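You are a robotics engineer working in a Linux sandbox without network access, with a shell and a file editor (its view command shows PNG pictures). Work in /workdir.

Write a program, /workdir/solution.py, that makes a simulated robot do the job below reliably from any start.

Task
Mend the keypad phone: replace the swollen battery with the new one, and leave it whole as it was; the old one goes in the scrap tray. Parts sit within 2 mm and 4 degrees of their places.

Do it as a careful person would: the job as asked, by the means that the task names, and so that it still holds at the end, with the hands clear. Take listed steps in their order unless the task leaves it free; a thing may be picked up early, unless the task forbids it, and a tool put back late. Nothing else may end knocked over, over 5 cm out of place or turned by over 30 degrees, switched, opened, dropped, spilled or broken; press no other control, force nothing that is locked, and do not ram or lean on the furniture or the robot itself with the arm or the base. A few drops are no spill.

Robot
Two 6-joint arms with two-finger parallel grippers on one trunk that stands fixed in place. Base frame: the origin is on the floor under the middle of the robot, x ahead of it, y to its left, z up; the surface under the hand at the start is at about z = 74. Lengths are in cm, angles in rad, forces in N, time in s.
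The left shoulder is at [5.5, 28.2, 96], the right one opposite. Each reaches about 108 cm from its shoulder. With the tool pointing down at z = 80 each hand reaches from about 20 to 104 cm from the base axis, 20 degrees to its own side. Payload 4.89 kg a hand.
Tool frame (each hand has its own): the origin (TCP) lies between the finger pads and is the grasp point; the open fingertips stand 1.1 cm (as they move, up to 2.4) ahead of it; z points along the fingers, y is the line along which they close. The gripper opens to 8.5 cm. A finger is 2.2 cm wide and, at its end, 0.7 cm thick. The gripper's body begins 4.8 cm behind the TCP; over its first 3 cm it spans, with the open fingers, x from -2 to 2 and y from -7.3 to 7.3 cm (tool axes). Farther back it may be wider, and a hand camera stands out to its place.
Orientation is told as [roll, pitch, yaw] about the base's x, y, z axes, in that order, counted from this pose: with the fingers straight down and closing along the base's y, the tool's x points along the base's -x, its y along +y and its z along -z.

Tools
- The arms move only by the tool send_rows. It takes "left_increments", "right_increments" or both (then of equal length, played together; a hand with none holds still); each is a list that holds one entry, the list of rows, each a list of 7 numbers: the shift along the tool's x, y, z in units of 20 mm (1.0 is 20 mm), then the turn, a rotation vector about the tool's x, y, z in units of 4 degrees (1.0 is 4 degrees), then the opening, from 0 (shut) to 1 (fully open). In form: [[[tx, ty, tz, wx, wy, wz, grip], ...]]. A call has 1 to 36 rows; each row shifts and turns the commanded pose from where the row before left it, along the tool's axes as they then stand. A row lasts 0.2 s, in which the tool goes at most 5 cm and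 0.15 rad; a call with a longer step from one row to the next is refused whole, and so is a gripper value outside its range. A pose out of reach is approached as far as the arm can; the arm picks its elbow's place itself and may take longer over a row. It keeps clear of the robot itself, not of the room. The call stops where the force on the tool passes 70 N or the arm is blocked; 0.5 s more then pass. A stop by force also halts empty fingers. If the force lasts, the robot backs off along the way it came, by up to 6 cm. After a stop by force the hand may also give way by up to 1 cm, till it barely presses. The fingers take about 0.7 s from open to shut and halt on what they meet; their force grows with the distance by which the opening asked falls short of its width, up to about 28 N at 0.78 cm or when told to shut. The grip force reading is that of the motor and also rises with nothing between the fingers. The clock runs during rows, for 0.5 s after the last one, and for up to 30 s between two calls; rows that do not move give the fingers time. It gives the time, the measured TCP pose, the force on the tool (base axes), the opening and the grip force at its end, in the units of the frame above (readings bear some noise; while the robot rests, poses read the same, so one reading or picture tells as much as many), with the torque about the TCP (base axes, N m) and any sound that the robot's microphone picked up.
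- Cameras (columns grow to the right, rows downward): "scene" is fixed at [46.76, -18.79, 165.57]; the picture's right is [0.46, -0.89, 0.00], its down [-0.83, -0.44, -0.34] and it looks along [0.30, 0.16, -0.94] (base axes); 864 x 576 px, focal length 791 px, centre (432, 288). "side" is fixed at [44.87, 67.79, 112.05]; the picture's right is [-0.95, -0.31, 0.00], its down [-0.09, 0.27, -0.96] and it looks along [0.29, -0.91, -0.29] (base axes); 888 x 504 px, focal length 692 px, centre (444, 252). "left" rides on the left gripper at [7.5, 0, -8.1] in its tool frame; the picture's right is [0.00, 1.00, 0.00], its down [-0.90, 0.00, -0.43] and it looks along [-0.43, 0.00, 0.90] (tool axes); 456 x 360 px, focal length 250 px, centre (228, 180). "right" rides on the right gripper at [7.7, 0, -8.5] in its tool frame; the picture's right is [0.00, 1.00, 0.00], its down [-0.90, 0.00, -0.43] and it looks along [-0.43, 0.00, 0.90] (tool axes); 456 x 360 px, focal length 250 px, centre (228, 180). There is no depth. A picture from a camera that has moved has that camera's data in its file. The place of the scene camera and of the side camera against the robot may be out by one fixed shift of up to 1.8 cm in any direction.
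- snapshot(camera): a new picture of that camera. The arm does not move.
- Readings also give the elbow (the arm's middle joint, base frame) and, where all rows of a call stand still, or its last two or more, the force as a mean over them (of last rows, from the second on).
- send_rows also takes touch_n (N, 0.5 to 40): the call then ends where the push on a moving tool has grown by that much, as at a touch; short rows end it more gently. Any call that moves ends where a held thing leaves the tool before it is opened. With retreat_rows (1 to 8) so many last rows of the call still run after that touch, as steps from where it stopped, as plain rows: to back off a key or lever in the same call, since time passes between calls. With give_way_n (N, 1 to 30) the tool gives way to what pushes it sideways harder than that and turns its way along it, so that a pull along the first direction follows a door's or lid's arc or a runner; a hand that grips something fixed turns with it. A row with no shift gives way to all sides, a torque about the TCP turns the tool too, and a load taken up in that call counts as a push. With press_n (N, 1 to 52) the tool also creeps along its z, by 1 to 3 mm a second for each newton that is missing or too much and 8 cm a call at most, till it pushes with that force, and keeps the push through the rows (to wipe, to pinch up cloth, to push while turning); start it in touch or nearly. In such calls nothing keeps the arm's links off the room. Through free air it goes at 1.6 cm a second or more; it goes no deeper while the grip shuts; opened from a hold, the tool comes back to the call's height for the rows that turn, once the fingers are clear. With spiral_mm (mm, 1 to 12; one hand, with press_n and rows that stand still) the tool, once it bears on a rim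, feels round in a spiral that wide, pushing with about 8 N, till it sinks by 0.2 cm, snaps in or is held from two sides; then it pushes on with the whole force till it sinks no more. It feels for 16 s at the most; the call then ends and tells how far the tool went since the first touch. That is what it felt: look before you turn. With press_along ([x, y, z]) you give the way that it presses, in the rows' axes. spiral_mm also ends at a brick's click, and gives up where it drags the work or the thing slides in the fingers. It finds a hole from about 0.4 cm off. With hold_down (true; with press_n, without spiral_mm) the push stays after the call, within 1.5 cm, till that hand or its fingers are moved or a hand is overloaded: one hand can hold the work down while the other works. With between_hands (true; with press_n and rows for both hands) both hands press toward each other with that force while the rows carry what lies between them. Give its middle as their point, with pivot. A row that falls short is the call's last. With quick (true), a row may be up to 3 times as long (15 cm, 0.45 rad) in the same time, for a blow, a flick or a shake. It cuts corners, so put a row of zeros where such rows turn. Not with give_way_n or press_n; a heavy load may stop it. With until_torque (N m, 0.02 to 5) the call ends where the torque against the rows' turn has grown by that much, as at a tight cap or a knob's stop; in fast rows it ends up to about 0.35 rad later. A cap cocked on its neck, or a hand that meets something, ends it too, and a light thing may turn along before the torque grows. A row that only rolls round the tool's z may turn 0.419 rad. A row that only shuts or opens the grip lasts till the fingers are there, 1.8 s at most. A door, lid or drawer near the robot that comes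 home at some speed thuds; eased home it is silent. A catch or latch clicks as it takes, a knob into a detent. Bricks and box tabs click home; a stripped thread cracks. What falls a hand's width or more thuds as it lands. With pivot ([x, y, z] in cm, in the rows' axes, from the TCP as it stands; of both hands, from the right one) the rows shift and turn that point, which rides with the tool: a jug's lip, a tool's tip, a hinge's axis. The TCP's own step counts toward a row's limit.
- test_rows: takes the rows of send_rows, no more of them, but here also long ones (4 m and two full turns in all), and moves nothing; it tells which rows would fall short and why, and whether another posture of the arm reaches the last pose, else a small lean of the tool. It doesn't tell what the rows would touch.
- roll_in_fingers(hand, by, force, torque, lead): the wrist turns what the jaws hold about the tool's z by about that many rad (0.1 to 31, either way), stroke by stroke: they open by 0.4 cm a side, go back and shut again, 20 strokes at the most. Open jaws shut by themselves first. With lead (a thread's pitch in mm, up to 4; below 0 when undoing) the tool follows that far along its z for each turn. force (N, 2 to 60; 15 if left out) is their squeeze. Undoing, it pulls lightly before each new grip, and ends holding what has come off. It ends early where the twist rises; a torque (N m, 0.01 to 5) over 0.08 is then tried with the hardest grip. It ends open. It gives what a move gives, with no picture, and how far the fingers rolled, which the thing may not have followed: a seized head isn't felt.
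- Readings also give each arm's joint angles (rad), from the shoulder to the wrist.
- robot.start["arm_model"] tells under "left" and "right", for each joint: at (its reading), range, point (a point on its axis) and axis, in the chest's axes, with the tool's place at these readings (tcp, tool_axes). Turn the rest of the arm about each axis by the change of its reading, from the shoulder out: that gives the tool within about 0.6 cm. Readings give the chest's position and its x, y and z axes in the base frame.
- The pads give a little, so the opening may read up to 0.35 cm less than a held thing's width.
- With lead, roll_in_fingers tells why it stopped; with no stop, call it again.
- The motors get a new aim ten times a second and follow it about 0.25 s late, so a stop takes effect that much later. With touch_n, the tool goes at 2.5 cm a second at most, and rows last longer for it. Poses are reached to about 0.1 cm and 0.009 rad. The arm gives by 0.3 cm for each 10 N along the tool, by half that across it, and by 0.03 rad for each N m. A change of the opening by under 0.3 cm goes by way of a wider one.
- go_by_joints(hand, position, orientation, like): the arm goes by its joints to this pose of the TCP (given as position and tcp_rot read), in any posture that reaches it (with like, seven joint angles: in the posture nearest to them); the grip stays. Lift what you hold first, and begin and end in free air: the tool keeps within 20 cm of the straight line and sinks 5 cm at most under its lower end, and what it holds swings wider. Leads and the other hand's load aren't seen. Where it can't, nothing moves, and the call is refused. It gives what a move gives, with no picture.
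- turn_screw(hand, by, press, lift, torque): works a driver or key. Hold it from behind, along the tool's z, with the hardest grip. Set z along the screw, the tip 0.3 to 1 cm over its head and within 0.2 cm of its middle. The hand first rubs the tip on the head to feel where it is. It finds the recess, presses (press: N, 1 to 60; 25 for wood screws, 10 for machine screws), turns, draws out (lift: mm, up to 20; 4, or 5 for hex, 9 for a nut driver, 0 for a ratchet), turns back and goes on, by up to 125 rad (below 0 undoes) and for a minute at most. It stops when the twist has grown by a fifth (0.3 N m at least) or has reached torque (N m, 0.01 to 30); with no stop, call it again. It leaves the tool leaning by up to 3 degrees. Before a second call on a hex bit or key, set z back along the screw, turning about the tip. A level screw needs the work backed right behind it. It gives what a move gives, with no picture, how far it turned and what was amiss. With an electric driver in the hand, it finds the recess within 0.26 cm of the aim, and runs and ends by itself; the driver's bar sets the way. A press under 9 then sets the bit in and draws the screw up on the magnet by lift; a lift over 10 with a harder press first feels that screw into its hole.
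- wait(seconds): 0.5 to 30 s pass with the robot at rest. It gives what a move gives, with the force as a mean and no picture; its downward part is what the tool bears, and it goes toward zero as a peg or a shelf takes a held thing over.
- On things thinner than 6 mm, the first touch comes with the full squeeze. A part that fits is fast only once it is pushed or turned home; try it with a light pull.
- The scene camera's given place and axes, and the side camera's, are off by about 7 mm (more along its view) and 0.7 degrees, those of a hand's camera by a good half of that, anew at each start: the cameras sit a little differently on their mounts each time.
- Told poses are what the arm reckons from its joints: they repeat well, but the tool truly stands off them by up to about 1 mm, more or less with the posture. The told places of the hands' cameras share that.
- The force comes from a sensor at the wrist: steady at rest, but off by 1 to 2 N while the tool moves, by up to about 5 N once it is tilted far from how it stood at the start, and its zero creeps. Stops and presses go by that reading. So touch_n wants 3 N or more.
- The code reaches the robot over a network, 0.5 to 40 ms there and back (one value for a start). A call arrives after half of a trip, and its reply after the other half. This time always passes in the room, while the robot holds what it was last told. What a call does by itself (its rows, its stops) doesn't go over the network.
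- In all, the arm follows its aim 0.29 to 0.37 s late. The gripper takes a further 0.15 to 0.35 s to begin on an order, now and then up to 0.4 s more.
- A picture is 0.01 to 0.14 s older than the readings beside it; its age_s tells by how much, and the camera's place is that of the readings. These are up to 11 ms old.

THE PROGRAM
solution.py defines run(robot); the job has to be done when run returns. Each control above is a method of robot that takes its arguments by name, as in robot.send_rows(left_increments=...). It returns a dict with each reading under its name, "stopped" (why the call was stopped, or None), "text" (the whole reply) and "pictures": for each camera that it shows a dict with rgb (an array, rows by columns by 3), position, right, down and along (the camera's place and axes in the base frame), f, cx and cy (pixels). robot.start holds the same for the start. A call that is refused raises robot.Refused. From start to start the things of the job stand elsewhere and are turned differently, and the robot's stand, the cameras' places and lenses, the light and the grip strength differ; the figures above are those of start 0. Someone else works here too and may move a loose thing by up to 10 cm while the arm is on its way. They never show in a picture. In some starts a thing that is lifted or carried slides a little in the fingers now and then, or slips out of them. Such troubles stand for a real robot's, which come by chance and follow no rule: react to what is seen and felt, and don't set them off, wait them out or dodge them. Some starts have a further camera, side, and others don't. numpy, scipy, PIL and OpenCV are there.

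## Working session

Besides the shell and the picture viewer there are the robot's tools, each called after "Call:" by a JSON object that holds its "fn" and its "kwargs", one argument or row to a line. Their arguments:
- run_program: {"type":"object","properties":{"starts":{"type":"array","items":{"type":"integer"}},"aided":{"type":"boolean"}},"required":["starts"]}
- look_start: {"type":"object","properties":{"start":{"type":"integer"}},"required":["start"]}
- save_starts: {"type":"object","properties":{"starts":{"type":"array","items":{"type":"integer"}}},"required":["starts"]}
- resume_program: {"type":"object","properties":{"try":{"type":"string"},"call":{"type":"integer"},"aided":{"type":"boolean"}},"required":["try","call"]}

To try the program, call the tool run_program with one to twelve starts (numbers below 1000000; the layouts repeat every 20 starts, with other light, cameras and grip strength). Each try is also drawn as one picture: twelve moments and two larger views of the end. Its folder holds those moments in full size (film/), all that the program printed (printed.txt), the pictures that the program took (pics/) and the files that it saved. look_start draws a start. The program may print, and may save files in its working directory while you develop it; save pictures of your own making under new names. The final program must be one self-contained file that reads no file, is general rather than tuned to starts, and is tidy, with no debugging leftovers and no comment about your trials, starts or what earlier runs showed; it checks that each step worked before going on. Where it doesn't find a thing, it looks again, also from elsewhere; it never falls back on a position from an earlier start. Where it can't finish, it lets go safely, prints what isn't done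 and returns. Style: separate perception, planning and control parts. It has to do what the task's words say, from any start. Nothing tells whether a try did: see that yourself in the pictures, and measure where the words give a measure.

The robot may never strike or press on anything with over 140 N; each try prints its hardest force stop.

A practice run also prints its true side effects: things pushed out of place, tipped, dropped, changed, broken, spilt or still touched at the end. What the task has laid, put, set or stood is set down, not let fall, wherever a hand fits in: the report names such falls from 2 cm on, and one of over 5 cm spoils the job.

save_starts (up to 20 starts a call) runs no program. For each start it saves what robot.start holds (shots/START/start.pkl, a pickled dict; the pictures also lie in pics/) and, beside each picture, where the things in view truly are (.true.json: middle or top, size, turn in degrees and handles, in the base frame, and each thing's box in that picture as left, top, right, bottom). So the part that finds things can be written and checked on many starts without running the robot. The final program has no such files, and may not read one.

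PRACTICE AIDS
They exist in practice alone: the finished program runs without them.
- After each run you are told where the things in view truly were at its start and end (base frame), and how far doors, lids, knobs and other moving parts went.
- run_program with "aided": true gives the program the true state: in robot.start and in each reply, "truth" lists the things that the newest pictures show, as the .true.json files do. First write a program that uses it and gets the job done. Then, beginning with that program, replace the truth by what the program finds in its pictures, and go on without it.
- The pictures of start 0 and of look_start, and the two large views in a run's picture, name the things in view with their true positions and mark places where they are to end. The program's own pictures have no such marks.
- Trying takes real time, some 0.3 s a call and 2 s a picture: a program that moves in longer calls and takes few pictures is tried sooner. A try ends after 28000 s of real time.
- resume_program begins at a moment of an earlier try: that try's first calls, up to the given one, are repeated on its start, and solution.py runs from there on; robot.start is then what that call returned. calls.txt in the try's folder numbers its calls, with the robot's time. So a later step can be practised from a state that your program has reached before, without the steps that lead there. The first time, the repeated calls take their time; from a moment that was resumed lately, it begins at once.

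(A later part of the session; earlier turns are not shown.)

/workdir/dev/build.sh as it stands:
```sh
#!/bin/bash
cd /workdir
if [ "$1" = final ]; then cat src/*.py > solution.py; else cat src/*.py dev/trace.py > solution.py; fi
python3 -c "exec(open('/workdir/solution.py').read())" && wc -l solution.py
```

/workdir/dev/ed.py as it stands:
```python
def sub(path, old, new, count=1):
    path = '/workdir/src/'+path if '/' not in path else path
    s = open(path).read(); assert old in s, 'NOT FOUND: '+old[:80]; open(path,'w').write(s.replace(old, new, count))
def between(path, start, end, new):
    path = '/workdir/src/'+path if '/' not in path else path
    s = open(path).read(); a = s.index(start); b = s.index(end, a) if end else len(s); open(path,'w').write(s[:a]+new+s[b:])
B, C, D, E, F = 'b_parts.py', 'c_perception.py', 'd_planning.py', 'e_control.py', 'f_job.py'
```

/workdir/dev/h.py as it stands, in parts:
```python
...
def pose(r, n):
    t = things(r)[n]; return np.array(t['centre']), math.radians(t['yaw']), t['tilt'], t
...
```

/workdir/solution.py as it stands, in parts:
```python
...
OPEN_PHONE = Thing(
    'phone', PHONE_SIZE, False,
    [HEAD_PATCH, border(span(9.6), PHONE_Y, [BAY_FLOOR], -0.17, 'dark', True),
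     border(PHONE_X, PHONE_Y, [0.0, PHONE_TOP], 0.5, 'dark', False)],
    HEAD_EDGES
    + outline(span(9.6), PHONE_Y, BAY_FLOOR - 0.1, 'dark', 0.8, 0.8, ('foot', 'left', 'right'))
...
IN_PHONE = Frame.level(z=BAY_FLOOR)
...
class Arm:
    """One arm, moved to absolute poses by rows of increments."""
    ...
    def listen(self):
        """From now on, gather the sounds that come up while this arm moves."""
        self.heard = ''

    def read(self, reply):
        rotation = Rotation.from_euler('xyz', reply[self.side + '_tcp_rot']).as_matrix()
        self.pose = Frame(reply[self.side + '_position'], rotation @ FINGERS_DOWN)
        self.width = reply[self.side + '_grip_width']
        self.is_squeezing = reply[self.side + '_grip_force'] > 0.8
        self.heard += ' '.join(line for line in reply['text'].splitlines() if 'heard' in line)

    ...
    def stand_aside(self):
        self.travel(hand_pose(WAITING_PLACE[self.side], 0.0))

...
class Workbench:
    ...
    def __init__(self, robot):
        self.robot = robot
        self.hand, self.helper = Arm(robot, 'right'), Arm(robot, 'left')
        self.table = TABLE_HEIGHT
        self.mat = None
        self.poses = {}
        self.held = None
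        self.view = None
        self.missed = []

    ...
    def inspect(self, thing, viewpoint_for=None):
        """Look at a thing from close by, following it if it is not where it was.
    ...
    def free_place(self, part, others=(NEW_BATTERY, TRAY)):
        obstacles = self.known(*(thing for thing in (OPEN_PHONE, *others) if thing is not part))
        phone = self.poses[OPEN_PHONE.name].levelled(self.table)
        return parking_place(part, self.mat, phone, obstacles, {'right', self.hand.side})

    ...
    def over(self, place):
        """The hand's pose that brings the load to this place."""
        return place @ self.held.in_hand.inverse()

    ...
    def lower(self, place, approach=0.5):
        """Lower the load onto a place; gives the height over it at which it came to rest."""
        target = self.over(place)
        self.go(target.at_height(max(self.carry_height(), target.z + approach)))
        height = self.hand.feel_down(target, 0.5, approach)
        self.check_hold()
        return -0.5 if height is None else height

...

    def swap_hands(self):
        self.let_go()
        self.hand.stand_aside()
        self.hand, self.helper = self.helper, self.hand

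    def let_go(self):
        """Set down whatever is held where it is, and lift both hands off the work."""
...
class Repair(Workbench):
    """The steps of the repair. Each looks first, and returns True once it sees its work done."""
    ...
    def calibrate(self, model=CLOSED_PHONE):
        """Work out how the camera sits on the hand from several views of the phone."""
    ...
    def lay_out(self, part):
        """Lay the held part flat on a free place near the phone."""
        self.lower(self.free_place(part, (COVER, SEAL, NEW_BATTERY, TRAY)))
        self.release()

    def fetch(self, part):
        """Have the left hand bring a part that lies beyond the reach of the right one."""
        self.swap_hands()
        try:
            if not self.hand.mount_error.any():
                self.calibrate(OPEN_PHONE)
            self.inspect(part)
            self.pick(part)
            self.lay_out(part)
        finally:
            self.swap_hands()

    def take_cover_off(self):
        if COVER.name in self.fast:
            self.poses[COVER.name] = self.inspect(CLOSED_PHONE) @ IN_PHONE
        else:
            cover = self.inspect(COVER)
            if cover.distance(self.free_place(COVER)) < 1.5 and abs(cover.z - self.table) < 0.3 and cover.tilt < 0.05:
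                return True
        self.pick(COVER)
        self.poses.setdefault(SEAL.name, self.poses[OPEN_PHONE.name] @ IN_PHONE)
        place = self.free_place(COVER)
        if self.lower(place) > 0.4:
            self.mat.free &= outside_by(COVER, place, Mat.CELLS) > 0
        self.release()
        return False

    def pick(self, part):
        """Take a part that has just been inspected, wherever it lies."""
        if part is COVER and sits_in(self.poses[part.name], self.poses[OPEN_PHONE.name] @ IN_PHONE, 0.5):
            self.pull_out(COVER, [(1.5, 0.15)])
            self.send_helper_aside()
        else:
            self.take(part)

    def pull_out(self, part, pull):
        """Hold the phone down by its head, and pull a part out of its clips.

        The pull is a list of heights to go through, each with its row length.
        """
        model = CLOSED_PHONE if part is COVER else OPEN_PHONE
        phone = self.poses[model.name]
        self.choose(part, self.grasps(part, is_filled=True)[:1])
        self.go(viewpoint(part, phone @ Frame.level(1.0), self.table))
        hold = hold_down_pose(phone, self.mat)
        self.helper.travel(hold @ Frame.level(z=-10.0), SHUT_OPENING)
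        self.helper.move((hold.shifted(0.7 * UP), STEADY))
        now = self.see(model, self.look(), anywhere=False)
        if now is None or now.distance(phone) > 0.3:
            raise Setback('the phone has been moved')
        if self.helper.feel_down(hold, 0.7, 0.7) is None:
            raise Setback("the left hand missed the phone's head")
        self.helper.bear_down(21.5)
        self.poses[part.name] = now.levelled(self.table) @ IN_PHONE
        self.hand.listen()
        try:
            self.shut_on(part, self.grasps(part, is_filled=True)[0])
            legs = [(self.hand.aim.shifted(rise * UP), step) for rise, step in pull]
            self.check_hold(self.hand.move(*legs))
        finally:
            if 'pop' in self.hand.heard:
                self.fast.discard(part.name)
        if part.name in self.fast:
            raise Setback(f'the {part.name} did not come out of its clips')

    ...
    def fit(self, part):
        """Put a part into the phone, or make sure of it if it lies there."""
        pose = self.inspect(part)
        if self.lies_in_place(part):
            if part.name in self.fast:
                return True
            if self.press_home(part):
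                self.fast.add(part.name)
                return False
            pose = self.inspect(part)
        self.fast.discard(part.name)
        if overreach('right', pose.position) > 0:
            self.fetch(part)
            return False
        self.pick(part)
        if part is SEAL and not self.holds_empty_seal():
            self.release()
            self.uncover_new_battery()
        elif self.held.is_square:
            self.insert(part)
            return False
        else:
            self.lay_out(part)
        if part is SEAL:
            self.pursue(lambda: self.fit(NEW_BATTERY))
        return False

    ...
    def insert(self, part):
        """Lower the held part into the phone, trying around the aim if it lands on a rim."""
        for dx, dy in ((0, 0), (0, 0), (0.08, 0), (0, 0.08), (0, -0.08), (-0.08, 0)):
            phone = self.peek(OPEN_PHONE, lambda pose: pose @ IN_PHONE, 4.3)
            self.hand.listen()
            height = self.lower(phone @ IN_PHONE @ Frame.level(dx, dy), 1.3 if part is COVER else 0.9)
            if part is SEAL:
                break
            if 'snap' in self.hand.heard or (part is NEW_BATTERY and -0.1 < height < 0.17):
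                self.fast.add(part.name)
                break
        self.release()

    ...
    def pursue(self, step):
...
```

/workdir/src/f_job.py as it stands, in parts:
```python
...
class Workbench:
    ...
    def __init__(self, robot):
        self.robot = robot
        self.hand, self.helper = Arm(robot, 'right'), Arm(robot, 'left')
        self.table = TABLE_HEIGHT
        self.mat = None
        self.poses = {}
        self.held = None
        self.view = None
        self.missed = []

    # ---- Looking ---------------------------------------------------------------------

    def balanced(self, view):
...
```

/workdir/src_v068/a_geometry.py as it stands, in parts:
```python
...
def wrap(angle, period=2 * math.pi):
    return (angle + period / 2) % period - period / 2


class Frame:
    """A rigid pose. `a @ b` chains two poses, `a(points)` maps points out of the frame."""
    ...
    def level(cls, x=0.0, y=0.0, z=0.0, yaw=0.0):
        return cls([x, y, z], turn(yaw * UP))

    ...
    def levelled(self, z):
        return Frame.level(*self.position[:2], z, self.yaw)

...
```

```bash
cd /workdir && cat > /tmp/e.py <<'EOF'
exec(open('/workdir/dev/ed.py').read())
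sub(F, '''        self.hand, self.helper = Arm(robot, 'right'), Arm(robot, 'left')
''', '''        self.hand, self.helper = Arm(robot, 'right'), Arm(robot, 'left')
        self.main_side = 'right'
''')
sub(F, "{'right', self.hand.side})", "{self.main_side, self.hand.side})")
between(F, "    def fetch(self, part):", "    def take_cover_off", '''    def change_hands(self):
        self.swap_hands()
        if not self.hand.mount_error.any():
            self.pursue(lambda: self.calibrate(OPEN_PHONE))

    def fetch(self, part):
        """Have the other hand bring a part that lies beyond the reach of the main one."""
        try:
            self.change_hands()
            self.inspect(part)
            self.pick(part)
            self.lay_out(part)
        finally:
            if self.hand.side != self.main_side:
                self.swap_hands()

''')
sub(F, "        if overreach('right', pose.position) > 0:\n", "        if overreach(self.hand.side, pose.position) > 0:\n")
sub(F, '''        """Lower the held part into the phone, trying around the aim if it lands on a rim."""
''', '''        """Lower the held part into the phone, trying around the aim if it lands on a rim.

        If the phone has been moved out of this hand's reach, the other hand takes over.
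        """
''')
sub(F, '''            self.hand.listen()
            height = self.lower(phone @ IN_PHONE''', '''            if overreach(self.hand.side, phone.position) > 0:
                self.main_side = self.helper.side
                self.lay_out(part)
                self.change_hands()
                return
            self.hand.listen()
            height = self.lower(phone @ IN_PHONE''')
sub(F, '''        """Put a part into the phone, or make sure of it if it lies there."""
''', '''        """Put a part into the phone, or make sure of it if it lies there."""
        if self.hand.side != self.main_side:
            self.change_hands()
''')
sub(F, '''                self.lay_out(part)
                self.change_hands()
                return
''', '''                self.lay_out(part)
                return
''')
sub(F, '''        try:
            self.change_hands()
            self.inspect(part)
            self.pick(part)
            self.lay_out(part)
        finally:
            if self.hand.side != self.main_side:
                self.swap_hands()
''', '''        self.change_hands()
        self.inspect(part)
        self.pick(part)
        self.lay_out(part)
''')
sub(F, '''    def swap_hands(self):
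        self.let_go()
        self.hand.stand_aside()
        self.hand, self.helper = self.helper, self.hand

''', '')
sub(F, '''    def change_hands(self):
        self.swap_hands()
''', '''    def change_hands(self):
        self.let_go()
        self.hand.stand_aside()
        self.hand, self.helper = self.helper, self.hand
''')
EOF
python3 /tmp/e.py; dev/build.sh; cat > dev/short.py <<'EOF'

# dev: shorten the right arm's reach from the fitting stage on
_over = overreach; _SHORT = [0.0]
def overreach(side, positions): return _over(side, positions) + _SHORT[0] * (side == 'right')
_fit = Repair.fit
def _fit2(self, part):
    if not _SHORT[0]: _SHORT[0] = 1.5 - float(_over('right', self.poses['phone'].position))
    return _fit(self, part)
Repair.fit = _fit2
EOF
cat src/*.py dev/trace.py dev/short.py > solution.py
```

```text
1691 solution.py
```

Call:
{"fn": "run_program", "kwargs": {
  "starts": [48,54,32],
  "aided": true
}}

```text
start 48: the program ran to its end; ended at 327 s after 183 calls; force stops 0; side effects: none; picture: runs/076_start48/film.png
truly, at the start (base frame, cm): keypad phone middle [70.9, 12.1, 75.0], turned -62.0 degrees; new battery middle [65.3, 27.0, 75.6], turned -71.0 degrees; yellow back cover middle [71.6, 10.9, 75.5], turned -62.0 degrees; scrap top [72.5, -7.0, 74.4], turned -90.0 degrees; winding rod middle [75.6, 46.9, 79.2], turned -90.0 degrees; tool housing middle [75.5, 40.0, 79.0], turned -90.0 degrees; knurled chuck nut middle [69.0, 43.5, 75.3], turned -90.0 degrees; chuck body middle [62.5, 47.0, 75.4], turned -90.0 degrees; collet middle [62.5, 40.0, 75.1], turned -90.0 degrees; grey parts board middle [66.0, 43.5, 75.4], turned -90.0 degrees; nose piece middle [56.2, 40.0, 75.6], turned -90.0 degrees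; ball bearing middle [56.2, 47.0, 75.5], turned -90.0 degrees; battery board middle [65.3, 27.0, 74.6], turned -71.0 degrees; leaflet middle [93.4, 58.5, 87.3], turned -90.0 degrees; gearbox middle [75.5, 70.0, 76.6], turned -90.0 degrees; scrap tray middle [72.5, -7.0, 75.2], turned -90.0 degrees
truly, at the end (base frame, cm): keypad phone middle [70.8, 12.4, 75.0], turned -62.0 degrees; new battery middle [71.5, 11.1, 75.3], turned -62.0 degrees; yellow back cover middle [71.5, 11.1, 75.5], turned -62.0 degrees; swollen battery middle [72.6, -7.0, 74.7], turned -90.0 degrees; scrap top [72.5, -7.0, 74.4], turned -90.0 degrees; ball bearing middle [56.2, 47.0, 75.5], turned -90.0 degrees; nose piece middle [56.2, 40.0, 75.6], turned -90.0 degrees; chuck body middle [62.5, 47.0, 75.4], turned -90.0 degrees; collet middle [62.5, 40.0, 75.1], turned -90.0 degrees; grey parts board middle [66.0, 43.5, 75.4], turned -90.0 degrees; knurled chuck nut middle [69.0, 43.5, 75.3], turned -90.0 degrees; winding rod middle [75.6, 46.9, 79.2], turned -90.0 degrees; cleaned phone frame middle [76.0, -52.3, 75.7], turned -90.0 degrees; tool housing middle [75.5, 40.0, 79.0], turned -90.0 degrees; grey parts board middle [66.0, 73.5, 74.6], turned -90.0 degrees; battery board middle [65.3, 27.0, 74.6], turned -71.0 degrees
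The phone has its new battery and is closed; the old one is in the scrap tray.

start 54: the program ran to its end; ended at 288 s after 164 calls; force stops 0; side effects: none; picture: runs/076_start54/film.png
truly, at the start (base frame, cm): keypad phone middle [77.4, 2.9, 75.0], turned -126.0 degrees; new battery middle [69.5, 20.7, 75.6], turned -103.0 degrees; yellow back cover middle [76.5, 1.7, 75.5], turned -126.0 degrees; scrap top [77.5, -12.0, 74.4], turned -90.0 degrees; nose piece middle [61.2, 35.0, 75.6], turned -90.0 degrees; ball bearing middle [61.2, 42.0, 75.5], turned -90.0 degrees; collet middle [67.5, 35.0, 75.1], turned -90.0 degrees; battery board middle [69.5, 20.7, 74.6], turned -103.0 degrees; chuck body middle [67.5, 42.0, 75.4], turned -90.0 degrees; grey parts board middle [71.0, 38.5, 75.4], turned -90.0 degrees; knurled chuck nut middle [74.0, 38.5, 75.3], turned -90.0 degrees; scrap tray middle [77.5, -12.0, 75.2], turned -90.0 degrees; tool housing middle [80.5, 35.0, 79.0], turned -90.0 degrees; winding rod middle [80.6, 41.9, 79.2], turned -90.0 degrees
truly, at the end (base frame, cm): keypad phone middle [77.4, 3.1, 75.0], turned -125.0 degrees; new battery middle [76.6, 2.0, 75.3], turned -125.0 degrees; yellow back cover middle [76.6, 2.0, 75.5], turned -125.0 degrees; swollen battery middle [77.5, -12.1, 74.7], turned 90.0 degrees; scrap top [77.5, -12.0, 74.4], turned -90.0 degrees; ball bearing middle [61.2, 42.0, 75.5], turned -90.0 degrees; nose piece middle [61.2, 35.0, 75.6], turned -90.0 degrees; chuck body middle [67.5, 42.0, 75.4], turned -90.0 degrees; collet middle [67.5, 35.0, 75.1], turned -90.0 degrees; grey parts board middle [71.0, 38.5, 75.4], turned -90.0 degrees; grey parts board middle [71.0, 68.5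, 74.6], turned -90.0 degrees; knurled chuck nut middle [74.0, 38.5, 75.3], turned -90.0 degrees; cleaned phone frame middle [81.0, -57.3, 75.7], turned -90.0 degrees; winding rod middle [80.6, 41.9, 79.2], turned -90.0 degrees
The phone has its new battery and is closed; the old one is in the scrap tray.

start 32: the program ran to its end; ended at 296 s after 160 calls; force stops 0; side effects: none; picture: runs/076_start32/film.png
truly, at the start (base frame, cm): keypad phone middle [72.6, -8.6, 75.0], turned -101.0 degrees; new battery middle [60.9, 11.1, 75.6], turned -118.0 degrees; yellow back cover middle [72.3, -10.0, 75.5], turned -101.0 degrees; scrap top [60.7, -8.2, 74.4], turned -179.0 degrees; tool housing middle [70.5, 25.0, 79.0], turned -90.0 degrees; winding rod middle [70.6, 31.9, 79.2], turned -90.0 degrees; knurled chuck nut middle [64.0, 28.5, 75.3], turned -90.0 degrees; grey parts board middle [61.0, 28.5, 75.4], turned -90.0 degrees; collet middle [57.5, 25.0, 75.1], turned -90.0 degrees; chuck body middle [57.5, 32.0, 75.4], turned -90.0 degrees; nose piece middle [51.2, 25.0, 75.6], turned -90.0 degrees; leaflet middle [88.4, 43.5, 87.3], turned -90.0 degrees; battery board middle [60.9, 11.1, 74.6], turned -118.0 degrees; ball bearing middle [51.2, 32.0, 75.5], turned -90.0 degrees; scrap tray middle [60.7, -8.2, 75.2], turned -179.0 degrees; gearbox middle [70.5, 55.0, 76.6], turned -90.0 degrees
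truly, at the end (base frame, cm): keypad phone middle [72.4, -8.5, 75.0], turned -102.0 degrees; new battery middle [72.2, -9.9, 75.3], turned -102.0 degrees; yellow back cover middle [72.1, -9.9, 75.5], turned -102.0 degrees; swollen battery middle [60.6, -8.1, 74.7], turned 91.0 degrees; scrap top [60.7, -8.2, 74.4], turned -179.0 degrees; grey parts board middle [61.0, 58.5, 74.6], turned -90.0 degrees; ball bearing middle [51.2, 32.0, 75.5], turned -90.0 degrees; chuck body middle [57.5, 32.0, 75.4], turned -90.0 degrees; gearbox middle [70.5, 55.0, 76.6], turned -90.0 degrees; nose piece middle [51.2, 25.0, 75.6], turned -90.0 degrees; grey parts board middle [61.0, 28.5, 75.4], turned -90.0 degrees; winding rod middle [70.6, 31.9, 79.2], turned -90.0 degrees; collet middle [57.5, 25.0, 75.1], turned -90.0 degrees; knurled chuck nut middle [64.0, 28.5, 75.3], turned -90.0 degrees; cleaned phone frame middle [71.0, -67.3, 75.7], turned -90.0 degrees; tool housing middle [70.5, 25.0, 79.0], turned -90.0 degrees
The phone has its new battery and is closed; the old one is in the scrap tray.
```

```bash
cd /workdir && cat > /tmp/e.py <<'EOF'
exec(open('/workdir/dev/ed.py').read())
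sub(F, '''            self.held = None
            self.poses[thing.name] = (self.hand.pose @ in_hand).levelled(self.table + 0.5)
''', '''            self.held = None
            # It may have fallen anywhere on the way, and must not be taken for turned end for end.
            pose = (self.hand.pose @ in_hand).levelled(self.table + 0.5)
            turned = wrap(pose.yaw - self.poses[thing.name].yaw)
            self.poses[thing.name] = pose @ Frame.level(yaw=-thing.symmetric * turned / 2)
''')
EOF
python3 /tmp/e.py; dev/build.sh; python3 dev/sm.py 076; rm -rf src_v076; cp -r src src_v076
```

```text
1694 solution.py
076_start32 COV <pop> 0.35 COV LOO <pop> FREE across FREE liftoff FREE SCRAP 0.00 SCRAP NB fetch layout -0.02 NB layout 0.03 NB 0.12 NB SE 0.37 SE press <snap> SE BC <snap> 0.00 BC
076_start48 COV <pop> 0.03 COV LOO <pop> FREE across FREE liftoff !left@61 FREE liftoff FREE SCRAP -0.00 SCRAP NB fetch layout 0.09 NB layout 0.00 NB !left@130 NB press 0.00 NB SE 0.62 SE press <snap> SE BC <snap> 0.04 BC
076_start54 COV <pop> 0.30 COV LOO <pop> FREE across FREE liftoff FREE SCRAP -0.02 SCRAP NB fetch layout 0.01 NB layout 0.12 NB !left@116 NB 0.12 NB SE 0.62 SE press <snap> SE BC <snap> 0.00 BC
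```

Call:
{"fn": "run_program", "kwargs": {
  "starts": [40,41,42,43,44,45,46,47,49,50,51,52],
  "aided": true
}}

```text
start 40: the program ran to its end; ended at 223 s after 134 calls; force stops 0; side effects: none; picture: runs/077_start40/film.png
truly, at the start (base frame, cm): keypad phone middle [70.4, -7.8, 75.0], turned -107.0 degrees; new battery middle [75.0, 8.5, 75.6], turned -95.0 degrees; yellow back cover middle [70.0, -9.1, 75.5], turned -107.0 degrees; scrap top [77.5, -27.0, 74.4], turned -90.0 degrees; nose piece middle [61.2, 20.0, 75.6], turned -90.0 degrees; ball bearing middle [61.2, 27.0, 75.5], turned -90.0 degrees; chuck body middle [67.5, 27.0, 75.4], turned -90.0 degrees; grey parts board middle [71.0, 23.5, 75.4], turned -90.0 degrees; scrap tray middle [77.5, -27.0, 75.2], turned -90.0 degrees; knurled chuck nut middle [74.0, 23.5, 75.3], turned -90.0 degrees; tool housing middle [80.5, 20.0, 79.0], turned -90.0 degrees; battery board middle [75.0, 8.5, 74.6], turned -95.0 degrees; winding rod middle [80.6, 26.9, 79.2], turned -90.0 degrees
truly, at the end (base frame, cm): keypad phone middle [70.6, -7.8, 75.0], turned -108.0 degrees; new battery middle [70.2, -9.2, 75.3], turned -108.0 degrees; yellow back cover middle [70.2, -9.2, 75.5], turned -108.0 degrees; swollen battery middle [77.6, -27.1, 74.7], turned 90.0 degrees; scrap top [77.5, -27.0, 74.4], turned -90.0 degrees; grey parts board middle [71.0, 53.5, 74.6], turned -90.0 degrees; ball bearing middle [61.2, 27.0, 75.5], turned -90.0 degrees; scrap tray middle [77.5, -27.0, 75.2], turned -90.0 degrees; chuck body middle [67.5, 27.0, 75.4], turned -90.0 degrees; gearbox middle [80.5, 50.0, 76.6], turned -90.0 degrees; nose piece middle [61.2, 20.0, 75.6], turned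 -90.0 degrees
The phone has its new battery and is closed; the old one is in the scrap tray.

start 41: the program ran to its end; ended at 229 s after 128 calls; force stops 0; side effects: none; picture: runs/077_start41/film.png
truly, at the start (base frame, cm): keypad phone middle [64.8, -8.1, 75.0], turned -67.0 degrees; new battery middle [63.9, 8.8, 75.6], turned -108.0 degrees; yellow back cover middle [65.4, -9.4, 75.5], turned -67.0 degrees; scrap top [72.5, -22.0, 74.4], turned -90.0 degrees; battery board middle [63.9, 8.8, 74.6], turned -108.0 degrees; nose piece middle [56.2, 25.0, 75.6], turned -90.0 degrees; collet middle [62.5, 25.0, 75.1], turned -90.0 degrees; tool housing middle [75.5, 25.0, 79.0], turned -90.0 degrees; knurled chuck nut middle [69.0, 28.5, 75.3], turned -90.0 degrees; grey parts board middle [66.0, 28.5, 75.4], turned -90.0 degrees; ball bearing middle [56.2, 32.0, 75.5], turned -90.0 degrees; chuck body middle [62.5, 32.0, 75.4], turned -90.0 degrees; winding rod middle [75.6, 31.9, 79.2], turned -90.0 degrees; scrap tray middle [72.5, -22.0, 75.2], turned -90.0 degrees; leaflet middle [95.5, -8.0, 87.3], turned -80.0 degrees; cleaned phone frame middle [76.0, -67.3, 75.7], turned -90.0 degrees
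truly, at the end (base frame, cm): keypad phone middle [72.6, -8.7, 75.0], turned -66.0 degrees; new battery middle [73.2, -9.9, 75.3], turned -66.0 degrees; yellow back cover middle [73.2, -10.0, 75.5], turned -66.0 degrees; swollen battery middle [72.4, -22.0, 74.7], turned 90.0 degrees; scrap top [72.5, -22.0, 74.4], turned -90.0 degrees; ball bearing middle [56.2, 32.0, 75.5], turned -90.0 degrees; grey parts board middle [66.0, 58.5, 74.6], turned -90.0 degrees; chuck body middle [62.5, 32.0, 75.4], turned -90.0 degrees; nose piece middle [56.2, 25.0, 75.6], turned -90.0 degrees; gearbox middle [75.5, 55.0, 76.6], turned -90.0 degrees; scrap tray middle [72.5, -22.0, 75.2], turned -90.0 degrees; collet middle [62.5, 25.0, 75.1], turned -90.0 degrees; grey parts board middle [66.0, 28.5, 75.4], turned -90.0 degrees; knurled chuck nut middle [69.0, 28.5, 75.3], turned -90.0 degrees; winding rod middle [75.6, 31.9, 79.2], turned -90.0 degrees; cleaned phone frame middle [76.0, -67.3, 75.7], turned -90.0 degrees
The phone has its new battery and is closed; the old one is in the scrap tray.

start 42: the program ran to its end; ended at 260 s after 141 calls; force stops 0; side effects: none; picture: runs/077_start42/film.png
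truly, at the start (base frame, cm): keypad phone middle [73.6, 3.0, 75.0], turned -120.0 degrees; new battery middle [77.2, 19.8, 75.6], turned -119.0 degrees; yellow back cover middle [72.9, 1.8, 75.5], turned -120.0 degrees; scrap top [77.5, -12.0, 74.4], turned -90.0 degrees; tool housing middle [80.5, 35.0, 79.0], turned -90.0 degrees; collet middle [67.5, 35.0, 75.1], turned -90.0 degrees; nose piece middle [61.2, 35.0, 75.6], turned -90.0 degrees; winding rod middle [80.6, 41.9, 79.2], turned -90.0 degrees; knurled chuck nut middle [74.0, 38.5, 75.3], turned -90.0 degrees; grey parts board middle [71.0, 38.5, 75.4], turned -90.0 degrees; chuck body middle [67.5, 42.0, 75.4], turned -90.0 degrees; ball bearing middle [61.2, 42.0, 75.5], turned -90.0 degrees; battery board middle [77.2, 19.8, 74.6], turned -119.0 degrees; scrap tray middle [77.5, -12.0, 75.2], turned -90.0 degrees
truly, at the end (base frame, cm): keypad phone middle [73.6, 2.7, 75.0], turned -121.0 degrees; new battery middle [72.9, 1.6, 75.3], turned -121.0 degrees; yellow back cover middle [72.9, 1.5, 75.5], turned -121.0 degrees; swollen battery middle [77.6, -12.1, 74.7], turned 90.0 degrees; scrap top [77.5, -12.0, 74.4], turned -90.0 degrees; ball bearing middle [61.2, 42.0, 75.5], turned -90.0 degrees; nose piece middle [61.2, 35.0, 75.6], turned -90.0 degrees; chuck body middle [67.5, 42.0, 75.4], turned -90.0 degrees; collet middle [67.5, 35.0, 75.1], turned -90.0 degrees; grey parts board middle [71.0, 38.5, 75.4], turned -90.0 degrees; knurled chuck nut middle [74.0, 38.5, 75.3], turned -90.0 degrees; cleaned phone frame middle [81.0, -57.3, 75.7], turned -90.0 degrees; winding rod middle [80.6, 41.9, 79.2], turned -90.0 degrees
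The phone has its new battery and is closed; the old one is in the scrap tray.

start 43: the program ran to its end; ended at 261 s after 147 calls; force stops 0; side effects: none; picture: runs/077_start43/film.png
truly, at the start (base frame, cm): keypad phone middle [68.8, -3.9, 75.0], turned -117.0 degrees; new battery middle [62.9, 10.6, 75.6], turned -71.0 degrees; yellow back cover middle [68.1, -5.1, 75.5], turned -117.0 degrees; scrap top [72.5, -22.0, 74.4], turned -90.0 degrees; nose piece middle [56.2, 25.0, 75.6], turned -90.0 degrees; battery board middle [62.9, 10.6, 74.6], turned -71.0 degrees; ball bearing middle [56.2, 32.0, 75.5], turned -90.0 degrees; chuck body middle [62.5, 32.0, 75.4], turned -90.0 degrees; grey parts board middle [66.0, 28.5, 75.4], turned -90.0 degrees; knurled chuck nut middle [69.0, 28.5, 75.3], turned -90.0 degrees; tool housing middle [75.5, 25.0, 79.0], turned -90.0 degrees; winding rod middle [75.6, 31.9, 79.2], turned -90.0 degrees; scrap tray middle [72.5, -22.0, 75.2], turned -90.0 degrees
truly, at the end (base frame, cm): keypad phone middle [68.7, -3.2, 75.0], turned -116.0 degrees; new battery middle [68.1, -4.5, 75.3], turned -116.0 degrees; yellow back cover middle [68.1, -4.5, 75.5], turned -116.0 degrees; swollen battery middle [72.5, -22.1, 74.7], turned 89.0 degrees; scrap top [72.5, -22.0, 74.4], turned -90.0 degrees; ball bearing middle [56.2, 32.0, 75.5], turned -90.0 degrees; grey parts board middle [66.0, 58.5, 74.6], turned -90.0 degrees; chuck body middle [62.5, 32.0, 75.4], turned -90.0 degrees; nose piece middle [56.2, 25.0, 75.6], turned -90.0 degrees; gearbox middle [75.5, 55.0, 76.6], turned -90.0 degrees; scrap tray middle [72.5, -22.0, 75.2], turned -90.0 degrees; collet middle [62.5, 25.0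, 75.1], turned -90.0 degrees; grey parts board middle [66.0, 28.5, 75.4], turned -90.0 degrees; knurled chuck nut middle [69.0, 28.5, 75.3], turned -90.0 degrees; winding rod middle [75.6, 31.9, 79.2], turned -90.0 degrees; cleaned phone frame middle [76.0, -67.3, 75.7], turned -90.0 degrees
The phone has its new battery and is closed; the old one is in the scrap tray.

start 44: the program ran to its end; ended at 222 s after 121 calls; force stops 0; side effects: none; picture: runs/077_start44/film.png
truly, at the start (base frame, cm): keypad phone middle [79.9, -10.8, 75.0], turned -79.0 degrees; new battery middle [74.3, 3.4, 75.6], turned -104.0 degrees; yellow back cover middle [80.2, -12.2, 75.5], turned -79.0 degrees; scrap top [77.5, -27.0, 74.4], turned -90.0 degrees; nose piece middle [61.2, 20.0, 75.6], turned -90.0 degrees; ball bearing middle [61.2, 27.0, 75.5], turned -90.0 degrees; collet middle [67.5, 20.0, 75.1], turned -90.0 degrees; chuck body middle [67.5, 27.0, 75.4], turned -90.0 degrees; grey parts board middle [71.0, 23.5, 75.4], turned -90.0 degrees; knurled chuck nut middle [74.0, 23.5, 75.3], turned -90.0 degrees; tool housing middle [80.5, 20.0, 79.0], turned -90.0 degrees; battery board middle [74.3, 3.4, 74.6], turned -104.0 degrees; winding rod middle [80.6, 26.9, 79.2], turned -90.0 degrees; scrap tray middle [77.5, -27.0, 75.2], turned -90.0 degrees
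truly, at the end (base frame, cm): keypad phone middle [79.4, -10.6, 75.0], turned -78.0 degrees; new battery middle [79.7, -11.9, 75.3], turned -78.0 degrees; yellow back cover middle [79.7, -11.9, 75.5], turned -78.0 degrees; swollen battery middle [77.6, -27.0, 74.7], turned 90.0 degrees; scrap top [77.5, -27.0, 74.4], turned -90.0 degrees; grey parts board middle [71.0, 53.5, 74.6], turned -90.0 degrees; ball bearing middle [61.2, 27.0, 75.5], turned -90.0 degrees; scrap tray middle [77.5, -27.0, 75.2], turned -90.0 degrees; chuck body middle [67.5, 27.0, 75.4], turned -90.0 degrees; gearbox middle [80.5, 50.0, 76.6], turned -90.0 degrees; nose piece middle [61.2, 20.0, 75.6], turned -90.0 degrees
The phone has its new battery and is closed; the old one is in the scrap tray.

start 45: the program ran to its end; ended at 207 s after 121 calls; force stops 0; side effects: none; picture: runs/077_start45/film.png
truly, at the start (base frame, cm): keypad phone middle [72.4, -5.6, 75.0], turned -81.0 degrees; new battery middle [78.5, 9.7, 75.6], turned -97.0 degrees; yellow back cover middle [72.6, -7.0, 75.5], turned -81.0 degrees; scrap top [77.5, -22.0, 74.4], turned -90.0 degrees; nose piece middle [61.2, 25.0, 75.6], turned -90.0 degrees; ball bearing middle [61.2, 32.0, 75.5], turned -90.0 degrees; chuck body middle [67.5, 32.0, 75.4], turned -90.0 degrees; grey parts board middle [71.0, 28.5, 75.4], turned -90.0 degrees; tool housing middle [80.5, 25.0, 79.0], turned -90.0 degrees; knurled chuck nut middle [74.0, 28.5, 75.3], turned -90.0 degrees; winding rod middle [80.6, 31.9, 79.2], turned -90.0 degrees; scrap tray middle [77.5, -22.0, 75.2], turned -90.0 degrees; battery board middle [78.5, 9.7, 74.6], turned -97.0 degrees
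truly, at the end (base frame, cm): keypad phone middle [72.3, -5.7, 75.0], turned -82.0 degrees; new battery middle [72.5, -7.0, 75.3], turned -82.0 degrees; yellow back cover middle [72.5, -7.0, 75.5], turned -82.0 degrees; swollen battery middle [77.6, -22.1, 74.7], turned 90.0 degrees; scrap top [77.5, -22.0, 74.4], turned -90.0 degrees; ball bearing middle [61.2, 32.0, 75.5], turned -90.0 degrees; grey parts board middle [71.0, 58.5, 74.6], turned -90.0 degrees; chuck body middle [67.5, 32.0, 75.4], turned -90.0 degrees; nose piece middle [61.2, 25.0, 75.6], turned -90.0 degrees; scrap tray middle [77.5, -22.0, 75.2], turned -90.0 degrees; gearbox middle [80.5, 55.0, 76.6], turned -90.0 degrees; grey parts board middle [71.0, 28.5, 75.4], turned -90.0 degrees
The phone has its new battery and is closed; the old one is in the scrap tray.

start 46: the program ran to its end; ended at 210 s after 121 calls; force stops 0; side effects: none; picture: runs/077_start46/film.png
truly, at the start (base frame, cm): keypad phone middle [63.0, -2.6, 75.0], turned -145.0 degrees; new battery middle [50.6, 15.1, 75.6], turned -127.0 degrees; yellow back cover middle [61.9, -3.4, 75.5], turned -145.0 degrees; scrap top [62.5, -17.0, 74.4], turned -90.0 degrees; tool housing middle [65.5, 30.0, 79.0], turned -90.0 degrees; winding rod middle [65.6, 36.9, 79.2], turned -90.0 degrees; knurled chuck nut middle [59.0, 33.5, 75.3], turned -90.0 degrees; collet middle [52.5, 30.0, 75.1], turned -90.0 degrees; grey parts board middle [56.0, 33.5, 75.4], turned -90.0 degrees; chuck body middle [52.5, 37.0, 75.4], turned -90.0 degrees; nose piece middle [46.2, 30.0, 75.6], turned -90.0 degrees; ball bearing middle [46.2, 37.0, 75.5], turned -90.0 degrees; scrap tray middle [62.5, -17.0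, 75.2], turned -90.0 degrees; battery board middle [50.6, 15.1, 74.6], turned -127.0 degrees; leaflet middle [83.4, 48.5, 87.3], turned -90.0 degrees; leaflet middle [84.6, 2.8, 87.3], turned -79.0 degrees
truly, at the end (base frame, cm): keypad phone middle [63.1, -2.2, 75.0], turned -144.0 degrees; new battery middle [61.9, -3.0, 75.3], turned -144.0 degrees; yellow back cover middle [61.9, -3.0, 75.5], turned -144.0 degrees; swollen battery middle [62.5, -17.0, 74.7], turned 90.0 degrees; scrap top [62.5, -17.0, 74.4], turned -90.0 degrees; ball bearing middle [46.2, 37.0, 75.5], turned -90.0 degrees; chuck body middle [52.5, 37.0, 75.4], turned -90.0 degrees; grey parts board middle [56.0, 63.5, 74.6], turned -90.0 degrees; winding rod middle [65.6, 36.9, 79.2], turned -90.0 degrees; gearbox middle [65.5, 60.0, 76.6], turned -90.0 degrees; nose piece middle [46.2, 30.0, 75.6], turned -90.0 degrees; grey parts board middle [56.0, 33.5, 75.4], turned -90.0 degrees; knurled chuck nut middle [59.0, 33.5, 75.3], turned -90.0 degrees; collet middle [52.5, 30.0, 75.1], turned -90.0 degrees; cleaned phone frame middle [66.0, -62.3, 75.7], turned -90.0 degrees; tool housing middle [65.5, 30.0, 79.0], turned -90.0 degrees
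The phone has its new battery and is closed; the old one is in the scrap tray.

start 47: the program ran to its end; ended at 241 s after 141 calls; force stops 0; side effects: none; picture: runs/077_start47/film.png
truly, at the start (base frame, cm): keypad phone middle [71.2, 5.6, 75.0], turned -113.0 degrees; new battery middle [73.0, 20.4, 75.6], turned -108.0 degrees; yellow back cover middle [70.7, 4.3, 75.5], turned -113.0 degrees; scrap top [77.5, -12.0, 74.4], turned -90.0 degrees; tool housing middle [80.5, 35.0, 79.0], turned -90.0 degrees; nose piece middle [61.2, 35.0, 75.6], turned -90.0 degrees; winding rod middle [80.6, 41.9, 79.2], turned -90.0 degrees; knurled chuck nut middle [74.0, 38.5, 75.3], turned -90.0 degrees; grey parts board middle [71.0, 38.5, 75.4], turned -90.0 degrees; chuck body middle [67.5, 42.0, 75.4], turned -90.0 degrees; battery board middle [73.0, 20.4, 74.6], turned -108.0 degrees; ball bearing middle [61.2, 42.0, 75.5], turned -90.0 degrees; scrap tray middle [77.5, -12.0, 75.2], turned -90.0 degrees; leaflet middle [98.4, 53.5, 87.3], turned -90.0 degrees; leaflet middle [100.3, 7.6, 87.3], turned -80.0 degrees; gearbox middle [80.5, 65.0, 76.6], turned -90.0 degrees
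truly, at the end (base frame, cm): keypad phone middle [71.3, 5.5, 75.0], turned -113.0 degrees; new battery middle [70.7, 4.3, 75.3], turned -113.0 degrees; yellow back cover middle [70.7, 4.3, 75.5], turned -113.0 degrees; swollen battery middle [77.6, -12.0, 74.7], turned 90.0 degrees; scrap top [77.5, -12.0, 74.4], turned -90.0 degrees; ball bearing middle [61.2, 42.0, 75.5], turned -90.0 degrees; nose piece middle [61.2, 35.0, 75.6], turned -90.0 degrees; chuck body middle [67.5, 42.0, 75.4], turned -90.0 degrees; grey parts board middle [71.0, 38.5, 75.4], turned -90.0 degrees; grey parts board middle [71.0, 68.5, 74.6], turned -90.0 degrees; knurled chuck nut middle [74.0, 38.5, 75.3], turned -90.0 degrees; winding rod middle [80.6, 41.9, 79.2], turned -90.0 degrees; cleaned phone frame middle [81.0, -57.3, 75.7], turned -90.0 degrees
The phone has its new battery and is closed; the old one is in the scrap tray.

start 49: the program ran to its end; ended at 301 s after 185 calls; force stops 0; side effects: none; picture: runs/077_start49/film.png
truly, at the start (base frame, cm): keypad phone middle [65.0, 14.1, 75.0], turned -88.0 degrees; new battery middle [78.3, 23.5, 75.6], turned -103.0 degrees; yellow back cover middle [65.1, 12.7, 75.5], turned -88.0 degrees; scrap top [79.2, 4.1, 74.4], turned 74.0 degrees; scrap tray middle [79.2, 4.1, 75.2], turned 74.0 degrees; nose piece middle [61.2, 40.0, 75.6], turned -90.0 degrees; ball bearing middle [61.2, 47.0, 75.5], turned -90.0 degrees; collet middle [67.5, 40.0, 75.1], turned -90.0 degrees; chuck body middle [67.5, 47.0, 75.4], turned -90.0 degrees; grey parts board middle [71.0, 43.5, 75.4], turned -90.0 degrees; knurled chuck nut middle [74.0, 43.5, 75.3], turned -90.0 degrees; tool housing middle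 [80.5, 40.0, 79.0], turned -90.0 degrees; winding rod middle [80.6, 46.9, 79.2], turned -90.0 degrees; battery board middle [78.3, 23.5, 74.6], turned -103.0 degrees; leaflet middle [102.6, 4.2, 87.3], turned -99.0 degrees
truly, at the end (base frame, cm): keypad phone middle [64.9, 14.3, 75.0], turned -88.0 degrees; new battery middle [64.9, 12.9, 75.3], turned -88.0 degrees; yellow back cover middle [64.9, 12.9, 75.5], turned -88.0 degrees; swollen battery middle [79.0, 4.1, 74.7], turned 74.0 degrees; scrap top [79.2, 4.1, 74.4], turned 74.0 degrees; ball bearing middle [61.2, 47.0, 75.5], turned -90.0 degrees; nose piece middle [61.2, 40.0, 75.6], turned -90.0 degrees; chuck body middle [67.5, 47.0, 75.4], turned -90.0 degrees; collet middle [67.5, 40.0, 75.1], turned -90.0 degrees; grey parts board middle [71.0, 43.5, 75.4], turned -90.0 degrees; knurled chuck nut middle [74.0, 43.5, 75.3], turned -90.0 degrees; cleaned phone frame middle [81.0, -52.3, 75.7], turned -90.0 degrees; winding rod middle [80.6, 46.9, 79.2], turned -90.0 degrees; grey parts board middle [71.0, 73.5, 74.6], turned -90.0 degrees; tool housing middle [80.5, 40.0, 79.0], turned -90.0 degrees
The phone has its new battery and is closed; the old one is in the scrap tray.

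start 50: the program ran to its end; ended at 234 s after 137 calls; force stops 0; side effects: none; picture: runs/077_start50/film.png
truly, at the start (base frame, cm): keypad phone middle [62.4, -9.4, 75.0], turned -110.0 degrees; new battery middle [56.5, 7.7, 75.6], turned -101.0 degrees; yellow back cover middle [61.9, -10.7, 75.5], turned -110.0 degrees; scrap top [62.5, -27.0, 74.4], turned -90.0 degrees; tool housing middle [65.5, 20.0, 79.0], turned -90.0 degrees; winding rod middle [65.6, 26.9, 79.2], turned -90.0 degrees; knurled chuck nut middle [59.0, 23.5, 75.3], turned -90.0 degrees; grey parts board middle [56.0, 23.5, 75.4], turned -90.0 degrees; collet middle [52.5, 20.0, 75.1], turned -90.0 degrees; chuck body middle [52.5, 27.0, 75.4], turned -90.0 degrees; leaflet middle [83.4, 38.5, 87.3], turned -90.0 degrees; battery board middle [56.5, 7.7, 74.6], turned -101.0 degrees; nose piece middle [46.2, 20.0, 75.6], turned -90.0 degrees; ball bearing middle [46.2, 27.0, 75.5], turned -90.0 degrees; scrap tray middle [62.5, -27.0, 75.2], turned -90.0 degrees; gearbox middle [65.5, 50.0, 76.6], turned -90.0 degrees
truly, at the end (base frame, cm): keypad phone middle [62.3, -9.5, 75.0], turned -111.0 degrees; new battery middle [61.9, -10.8, 75.3], turned -111.0 degrees; yellow back cover middle [61.9, -10.8, 75.5], turned -111.0 degrees; swollen battery middle [62.5, -26.9, 74.7], turned -180.0 degrees; scrap top [62.5, -27.0, 74.4], turned -90.0 degrees; grey parts board middle [56.0, 53.5, 74.6], turned -90.0 degrees; scrap tray middle [62.5, -27.0, 75.2], turned -90.0 degrees; gearbox middle [65.5, 50.0, 76.6], turned -90.0 degrees; ball bearing middle [46.2, 27.0, 75.5], turned -90.0 degrees; chuck body middle [52.5, 27.0, 75.4], turned -90.0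 degrees; winding rod middle [65.6, 26.9, 79.2], turned -90.0 degrees; grey parts board middle [56.0, 23.5, 75.4], turned -90.0 degrees; nose piece middle [46.2, 20.0, 75.6], turned -90.0 degrees; knurled chuck nut middle [59.0, 23.5, 75.3], turned -90.0 degrees; collet middle [52.5, 20.0, 75.1], turned -90.0 degrees; cleaned phone frame middle [66.0, -72.3, 75.7], turned -90.0 degrees
The phone has its new battery and is closed; the old one is in the scrap tray.

start 51: the program ran to its end; ended at 263 s after 147 calls; force stops 0; side effects: none; picture: runs/077_start51/film.png
truly, at the start (base frame, cm): keypad phone middle [59.4, 13.0, 75.0], turned -78.0 degrees; new battery middle [72.8, 23.9, 75.6], turned -78.0 degrees; yellow back cover middle [59.7, 11.6, 75.5], turned -78.0 degrees; scrap top [67.5, -7.0, 74.4], turned -90.0 degrees; tool housing middle [70.5, 40.0, 79.0], turned -90.0 degrees; winding rod middle [70.6, 46.9, 79.2], turned -90.0 degrees; nose piece middle [51.2, 40.0, 75.6], turned -90.0 degrees; knurled chuck nut middle [64.0, 43.5, 75.3], turned -90.0 degrees; chuck body middle [57.5, 47.0, 75.4], turned -90.0 degrees; grey parts board middle [61.0, 43.5, 75.4], turned -90.0 degrees; ball bearing middle [51.2, 47.0, 75.5], turned -90.0 degrees; scrap tray middle [67.5, -7.0, 75.2], turned -90.0 degrees; battery board middle [72.8, 23.9, 74.6], turned -78.0 degrees; leaflet middle [88.4, 58.5, 87.3], turned -90.0 degrees; gearbox middle [70.5, 70.0, 76.6], turned -90.0 degrees; grey parts board middle [61.0, 73.5, 74.6], turned -90.0 degrees
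truly, at the end (base frame, cm): keypad phone middle [59.3, 13.0, 75.0], turned -78.0 degrees; new battery middle [59.6, 11.6, 75.3], turned -78.0 degrees; yellow back cover middle [59.6, 11.6, 75.5], turned -78.0 degrees; swollen battery middle [67.5, -7.1, 74.7], turned 90.0 degrees; scrap top [67.5, -7.0, 74.4], turned -90.0 degrees; ball bearing middle [51.2, 47.0, 75.5], turned -90.0 degrees; nose piece middle [51.2, 40.0, 75.6], turned -90.0 degrees; chuck body middle [57.5, 47.0, 75.4], turned -90.0 degrees; grey parts board middle [61.0, 43.5, 75.4], turned -90.0 degrees; knurled chuck nut middle [64.0, 43.5, 75.3], turned -90.0 degrees; winding rod middle [70.6, 46.9, 79.2], turned -90.0 degrees; cleaned phone frame middle [71.0, -52.3, 75.7], turned -90.0 degrees; tool housing middle [70.5, 40.0, 79.0], turned -90.0 degrees; grey parts board middle [61.0, 73.5, 74.6], turned -90.0 degrees; replacement screen middle [78.8, -52.3, 75.4], turned -90.0 degrees; gearbox middle [70.5, 70.0, 76.6], turned -90.0 degrees
The phone has its new battery and is closed; the old one is in the scrap tray.

start 52: the program ran to its end; ended at 224 s after 129 calls; force stops 0; side effects: none; picture: runs/077_start52/film.png
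truly, at the start (base frame, cm): keypad phone middle [72.6, -8.6, 75.0], turned -101.0 degrees; new battery middle [60.9, 11.1, 75.6], turned -118.0 degrees; yellow back cover middle [72.3, -10.0, 75.5], turned -101.0 degrees; scrap top [60.7, -8.2, 74.4], turned -179.0 degrees; tool housing middle [70.5, 25.0, 79.0], turned -90.0 degrees; scrap tray middle [60.7, -8.2, 75.2], turned -179.0 degrees; winding rod middle [70.6, 31.9, 79.2], turned -90.0 degrees; battery board middle [60.9, 11.1, 74.6], turned -118.0 degrees; collet middle [57.5, 25.0, 75.1], turned -90.0 degrees; knurled chuck nut middle [64.0, 28.5, 75.3], turned -90.0 degrees; nose piece middle [51.2, 25.0, 75.6], turned -90.0 degrees; grey parts board middle [61.0, 28.5, 75.4], turned -90.0 degrees; chuck body middle [57.5, 32.0, 75.4], turned -90.0 degrees; ball bearing middle [51.2, 32.0, 75.5], turned -90.0 degrees; leaflet middle [92.0, -3.9, 87.3], turned -96.0 degrees; leaflet middle [88.4, 43.5, 87.3], turned -90.0 degrees
truly, at the end (base frame, cm): keypad phone middle [72.6, -8.4, 75.0], turned -101.0 degrees; new battery middle [72.3, -9.8, 75.3], turned -100.0 degrees; yellow back cover middle [72.3, -9.8, 75.5], turned -101.0 degrees; swollen battery middle [60.7, -8.3, 74.7], turned 91.0 degrees; scrap top [60.7, -8.2, 74.4], turned -179.0 degrees; grey parts board middle [61.0, 58.5, 74.6], turned -90.0 degrees; ball bearing middle [51.2, 32.0, 75.5], turned -90.0 degrees; chuck body middle [57.5, 32.0, 75.4], turned -90.0 degrees; gearbox middle [70.5, 55.0, 76.6], turned -90.0 degrees; nose piece middle [51.2, 25.0, 75.6], turned -90.0 degrees; grey parts board middle [61.0, 28.5, 75.4], turned -90.0 degrees; winding rod middle [70.6, 31.9, 79.2], turned -90.0 degrees; collet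 middle [57.5, 25.0, 75.1], turned -90.0 degrees; knurled chuck nut middle [64.0, 28.5, 75.3], turned -90.0 degrees; cleaned phone frame middle [71.0, -67.3, 75.7], turned -90.0 degrees; tool housing middle [70.5, 25.0, 79.0], turned -90.0 degrees
The phone has its new battery and is closed; the old one is in the scrap tray.
```

```bash
cd /workdir && python3 dev/sm.py 077
```

```text
077_start40 COV <pop> 0.02 COV LOO <pop> FREE across FREE liftoff !left@61 FREE SCRAP 0.03 SCRAP NB !left@84 NB 0.02 NB SE 0.59 SE press <snap> SE BC <snap> 0.01 BC
077_start41 COV <pop> -0.00 COV LOO <pop> FREE across FREE liftoff FREE SCRAP 0.01 SCRAP NB 0.14 NB SE !left@97 0.65 SE press <snap> SE BC 0.13 <snap> 0.01 BC
077_start42 COV <pop> 0.04 COV LOO <pop> FREE across FREE liftoff FREE SCRAP 0.01 SCRAP NB fetch layout 0.01 NB 0.10 NB SE 0.62 SE press <snap> SE BC <snap> 0.01 BC
077_start43 COV <pop> -0.01 COV LOO <pop> FREE across FREE liftoff FREE SCRAP -0.01 SCRAP NB !left@83 NB search [@95 a finger met something beside new b.] NB layout 0.45 NB 0.10 NB SE 0.35 SE press <snap> SE BC <snap> 0.08 BC
077_start44 COV <pop> 0.01 COV LOO <pop> FREE across FREE liftoff FREE SCRAP 0.03 SCRAP NB 0.02 NB SE 0.52 SE press <snap> SE BC <snap> 0.00 BC
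077_start45 COV <pop> 0.05 COV LOO <pop> FREE across FREE liftoff FREE SCRAP 0.05 SCRAP NB 0.13 NB SE 0.50 SE press <snap> SE BC <snap> 0.00 BC
077_start46 COV <pop> 0.02 COV LOO <pop> FREE across FREE liftoff FREE SCRAP -0.01 SCRAP NB 0.04 NB SE 0.41 SE press <snap> SE BC <snap> 0.04 BC
077_start47 COV <pop> 0.03 COV LOO <pop> FREE across FREE liftoff FREE SCRAP 0.03 SCRAP NB fetch layout 0.04 NB 0.11 NB SE 0.67 SE press <snap> SE BC <snap> 0.05 BC
077_start49 COV <pop> 0.06 COV LOO <pop> FREE across FREE liftoff FREE SCRAP 0.02 SCRAP NB fetch layout 0.03 NB !left@107 NB !left@121 NB !left@131 NB 0.18 0.16 NB SE 0.60 SE press <snap> SE BC <snap> 0.05 BC
077_start50 COV <pop> 0.01 COV LOO <pop> FREE across FREE liftoff FREE SCRAP !left@71 SCRAP [@81 a finger met something beside old b.] SCRAP 0.47 SCRAP NB 0.11 NB SE 0.60 SE press <snap> SE BC <snap> 0.03 BC
077_start51 COV <pop> 0.03 COV LOO <pop> FREE across FREE liftoff FREE SCRAP 0.01 SCRAP NB fetch layout 0.01 NB 0.18 0.15 NB SE 0.62 SE press <snap> SE BC <snap> 0.00 BC
077_start52 COV <pop> 0.03 COV LOO <pop> FREE across FREE liftoff FREE SCRAP 0.03 SCRAP NB 0.11 NB SE 0.59 SE press <snap> SE BC <snap> 0.02 BC
```

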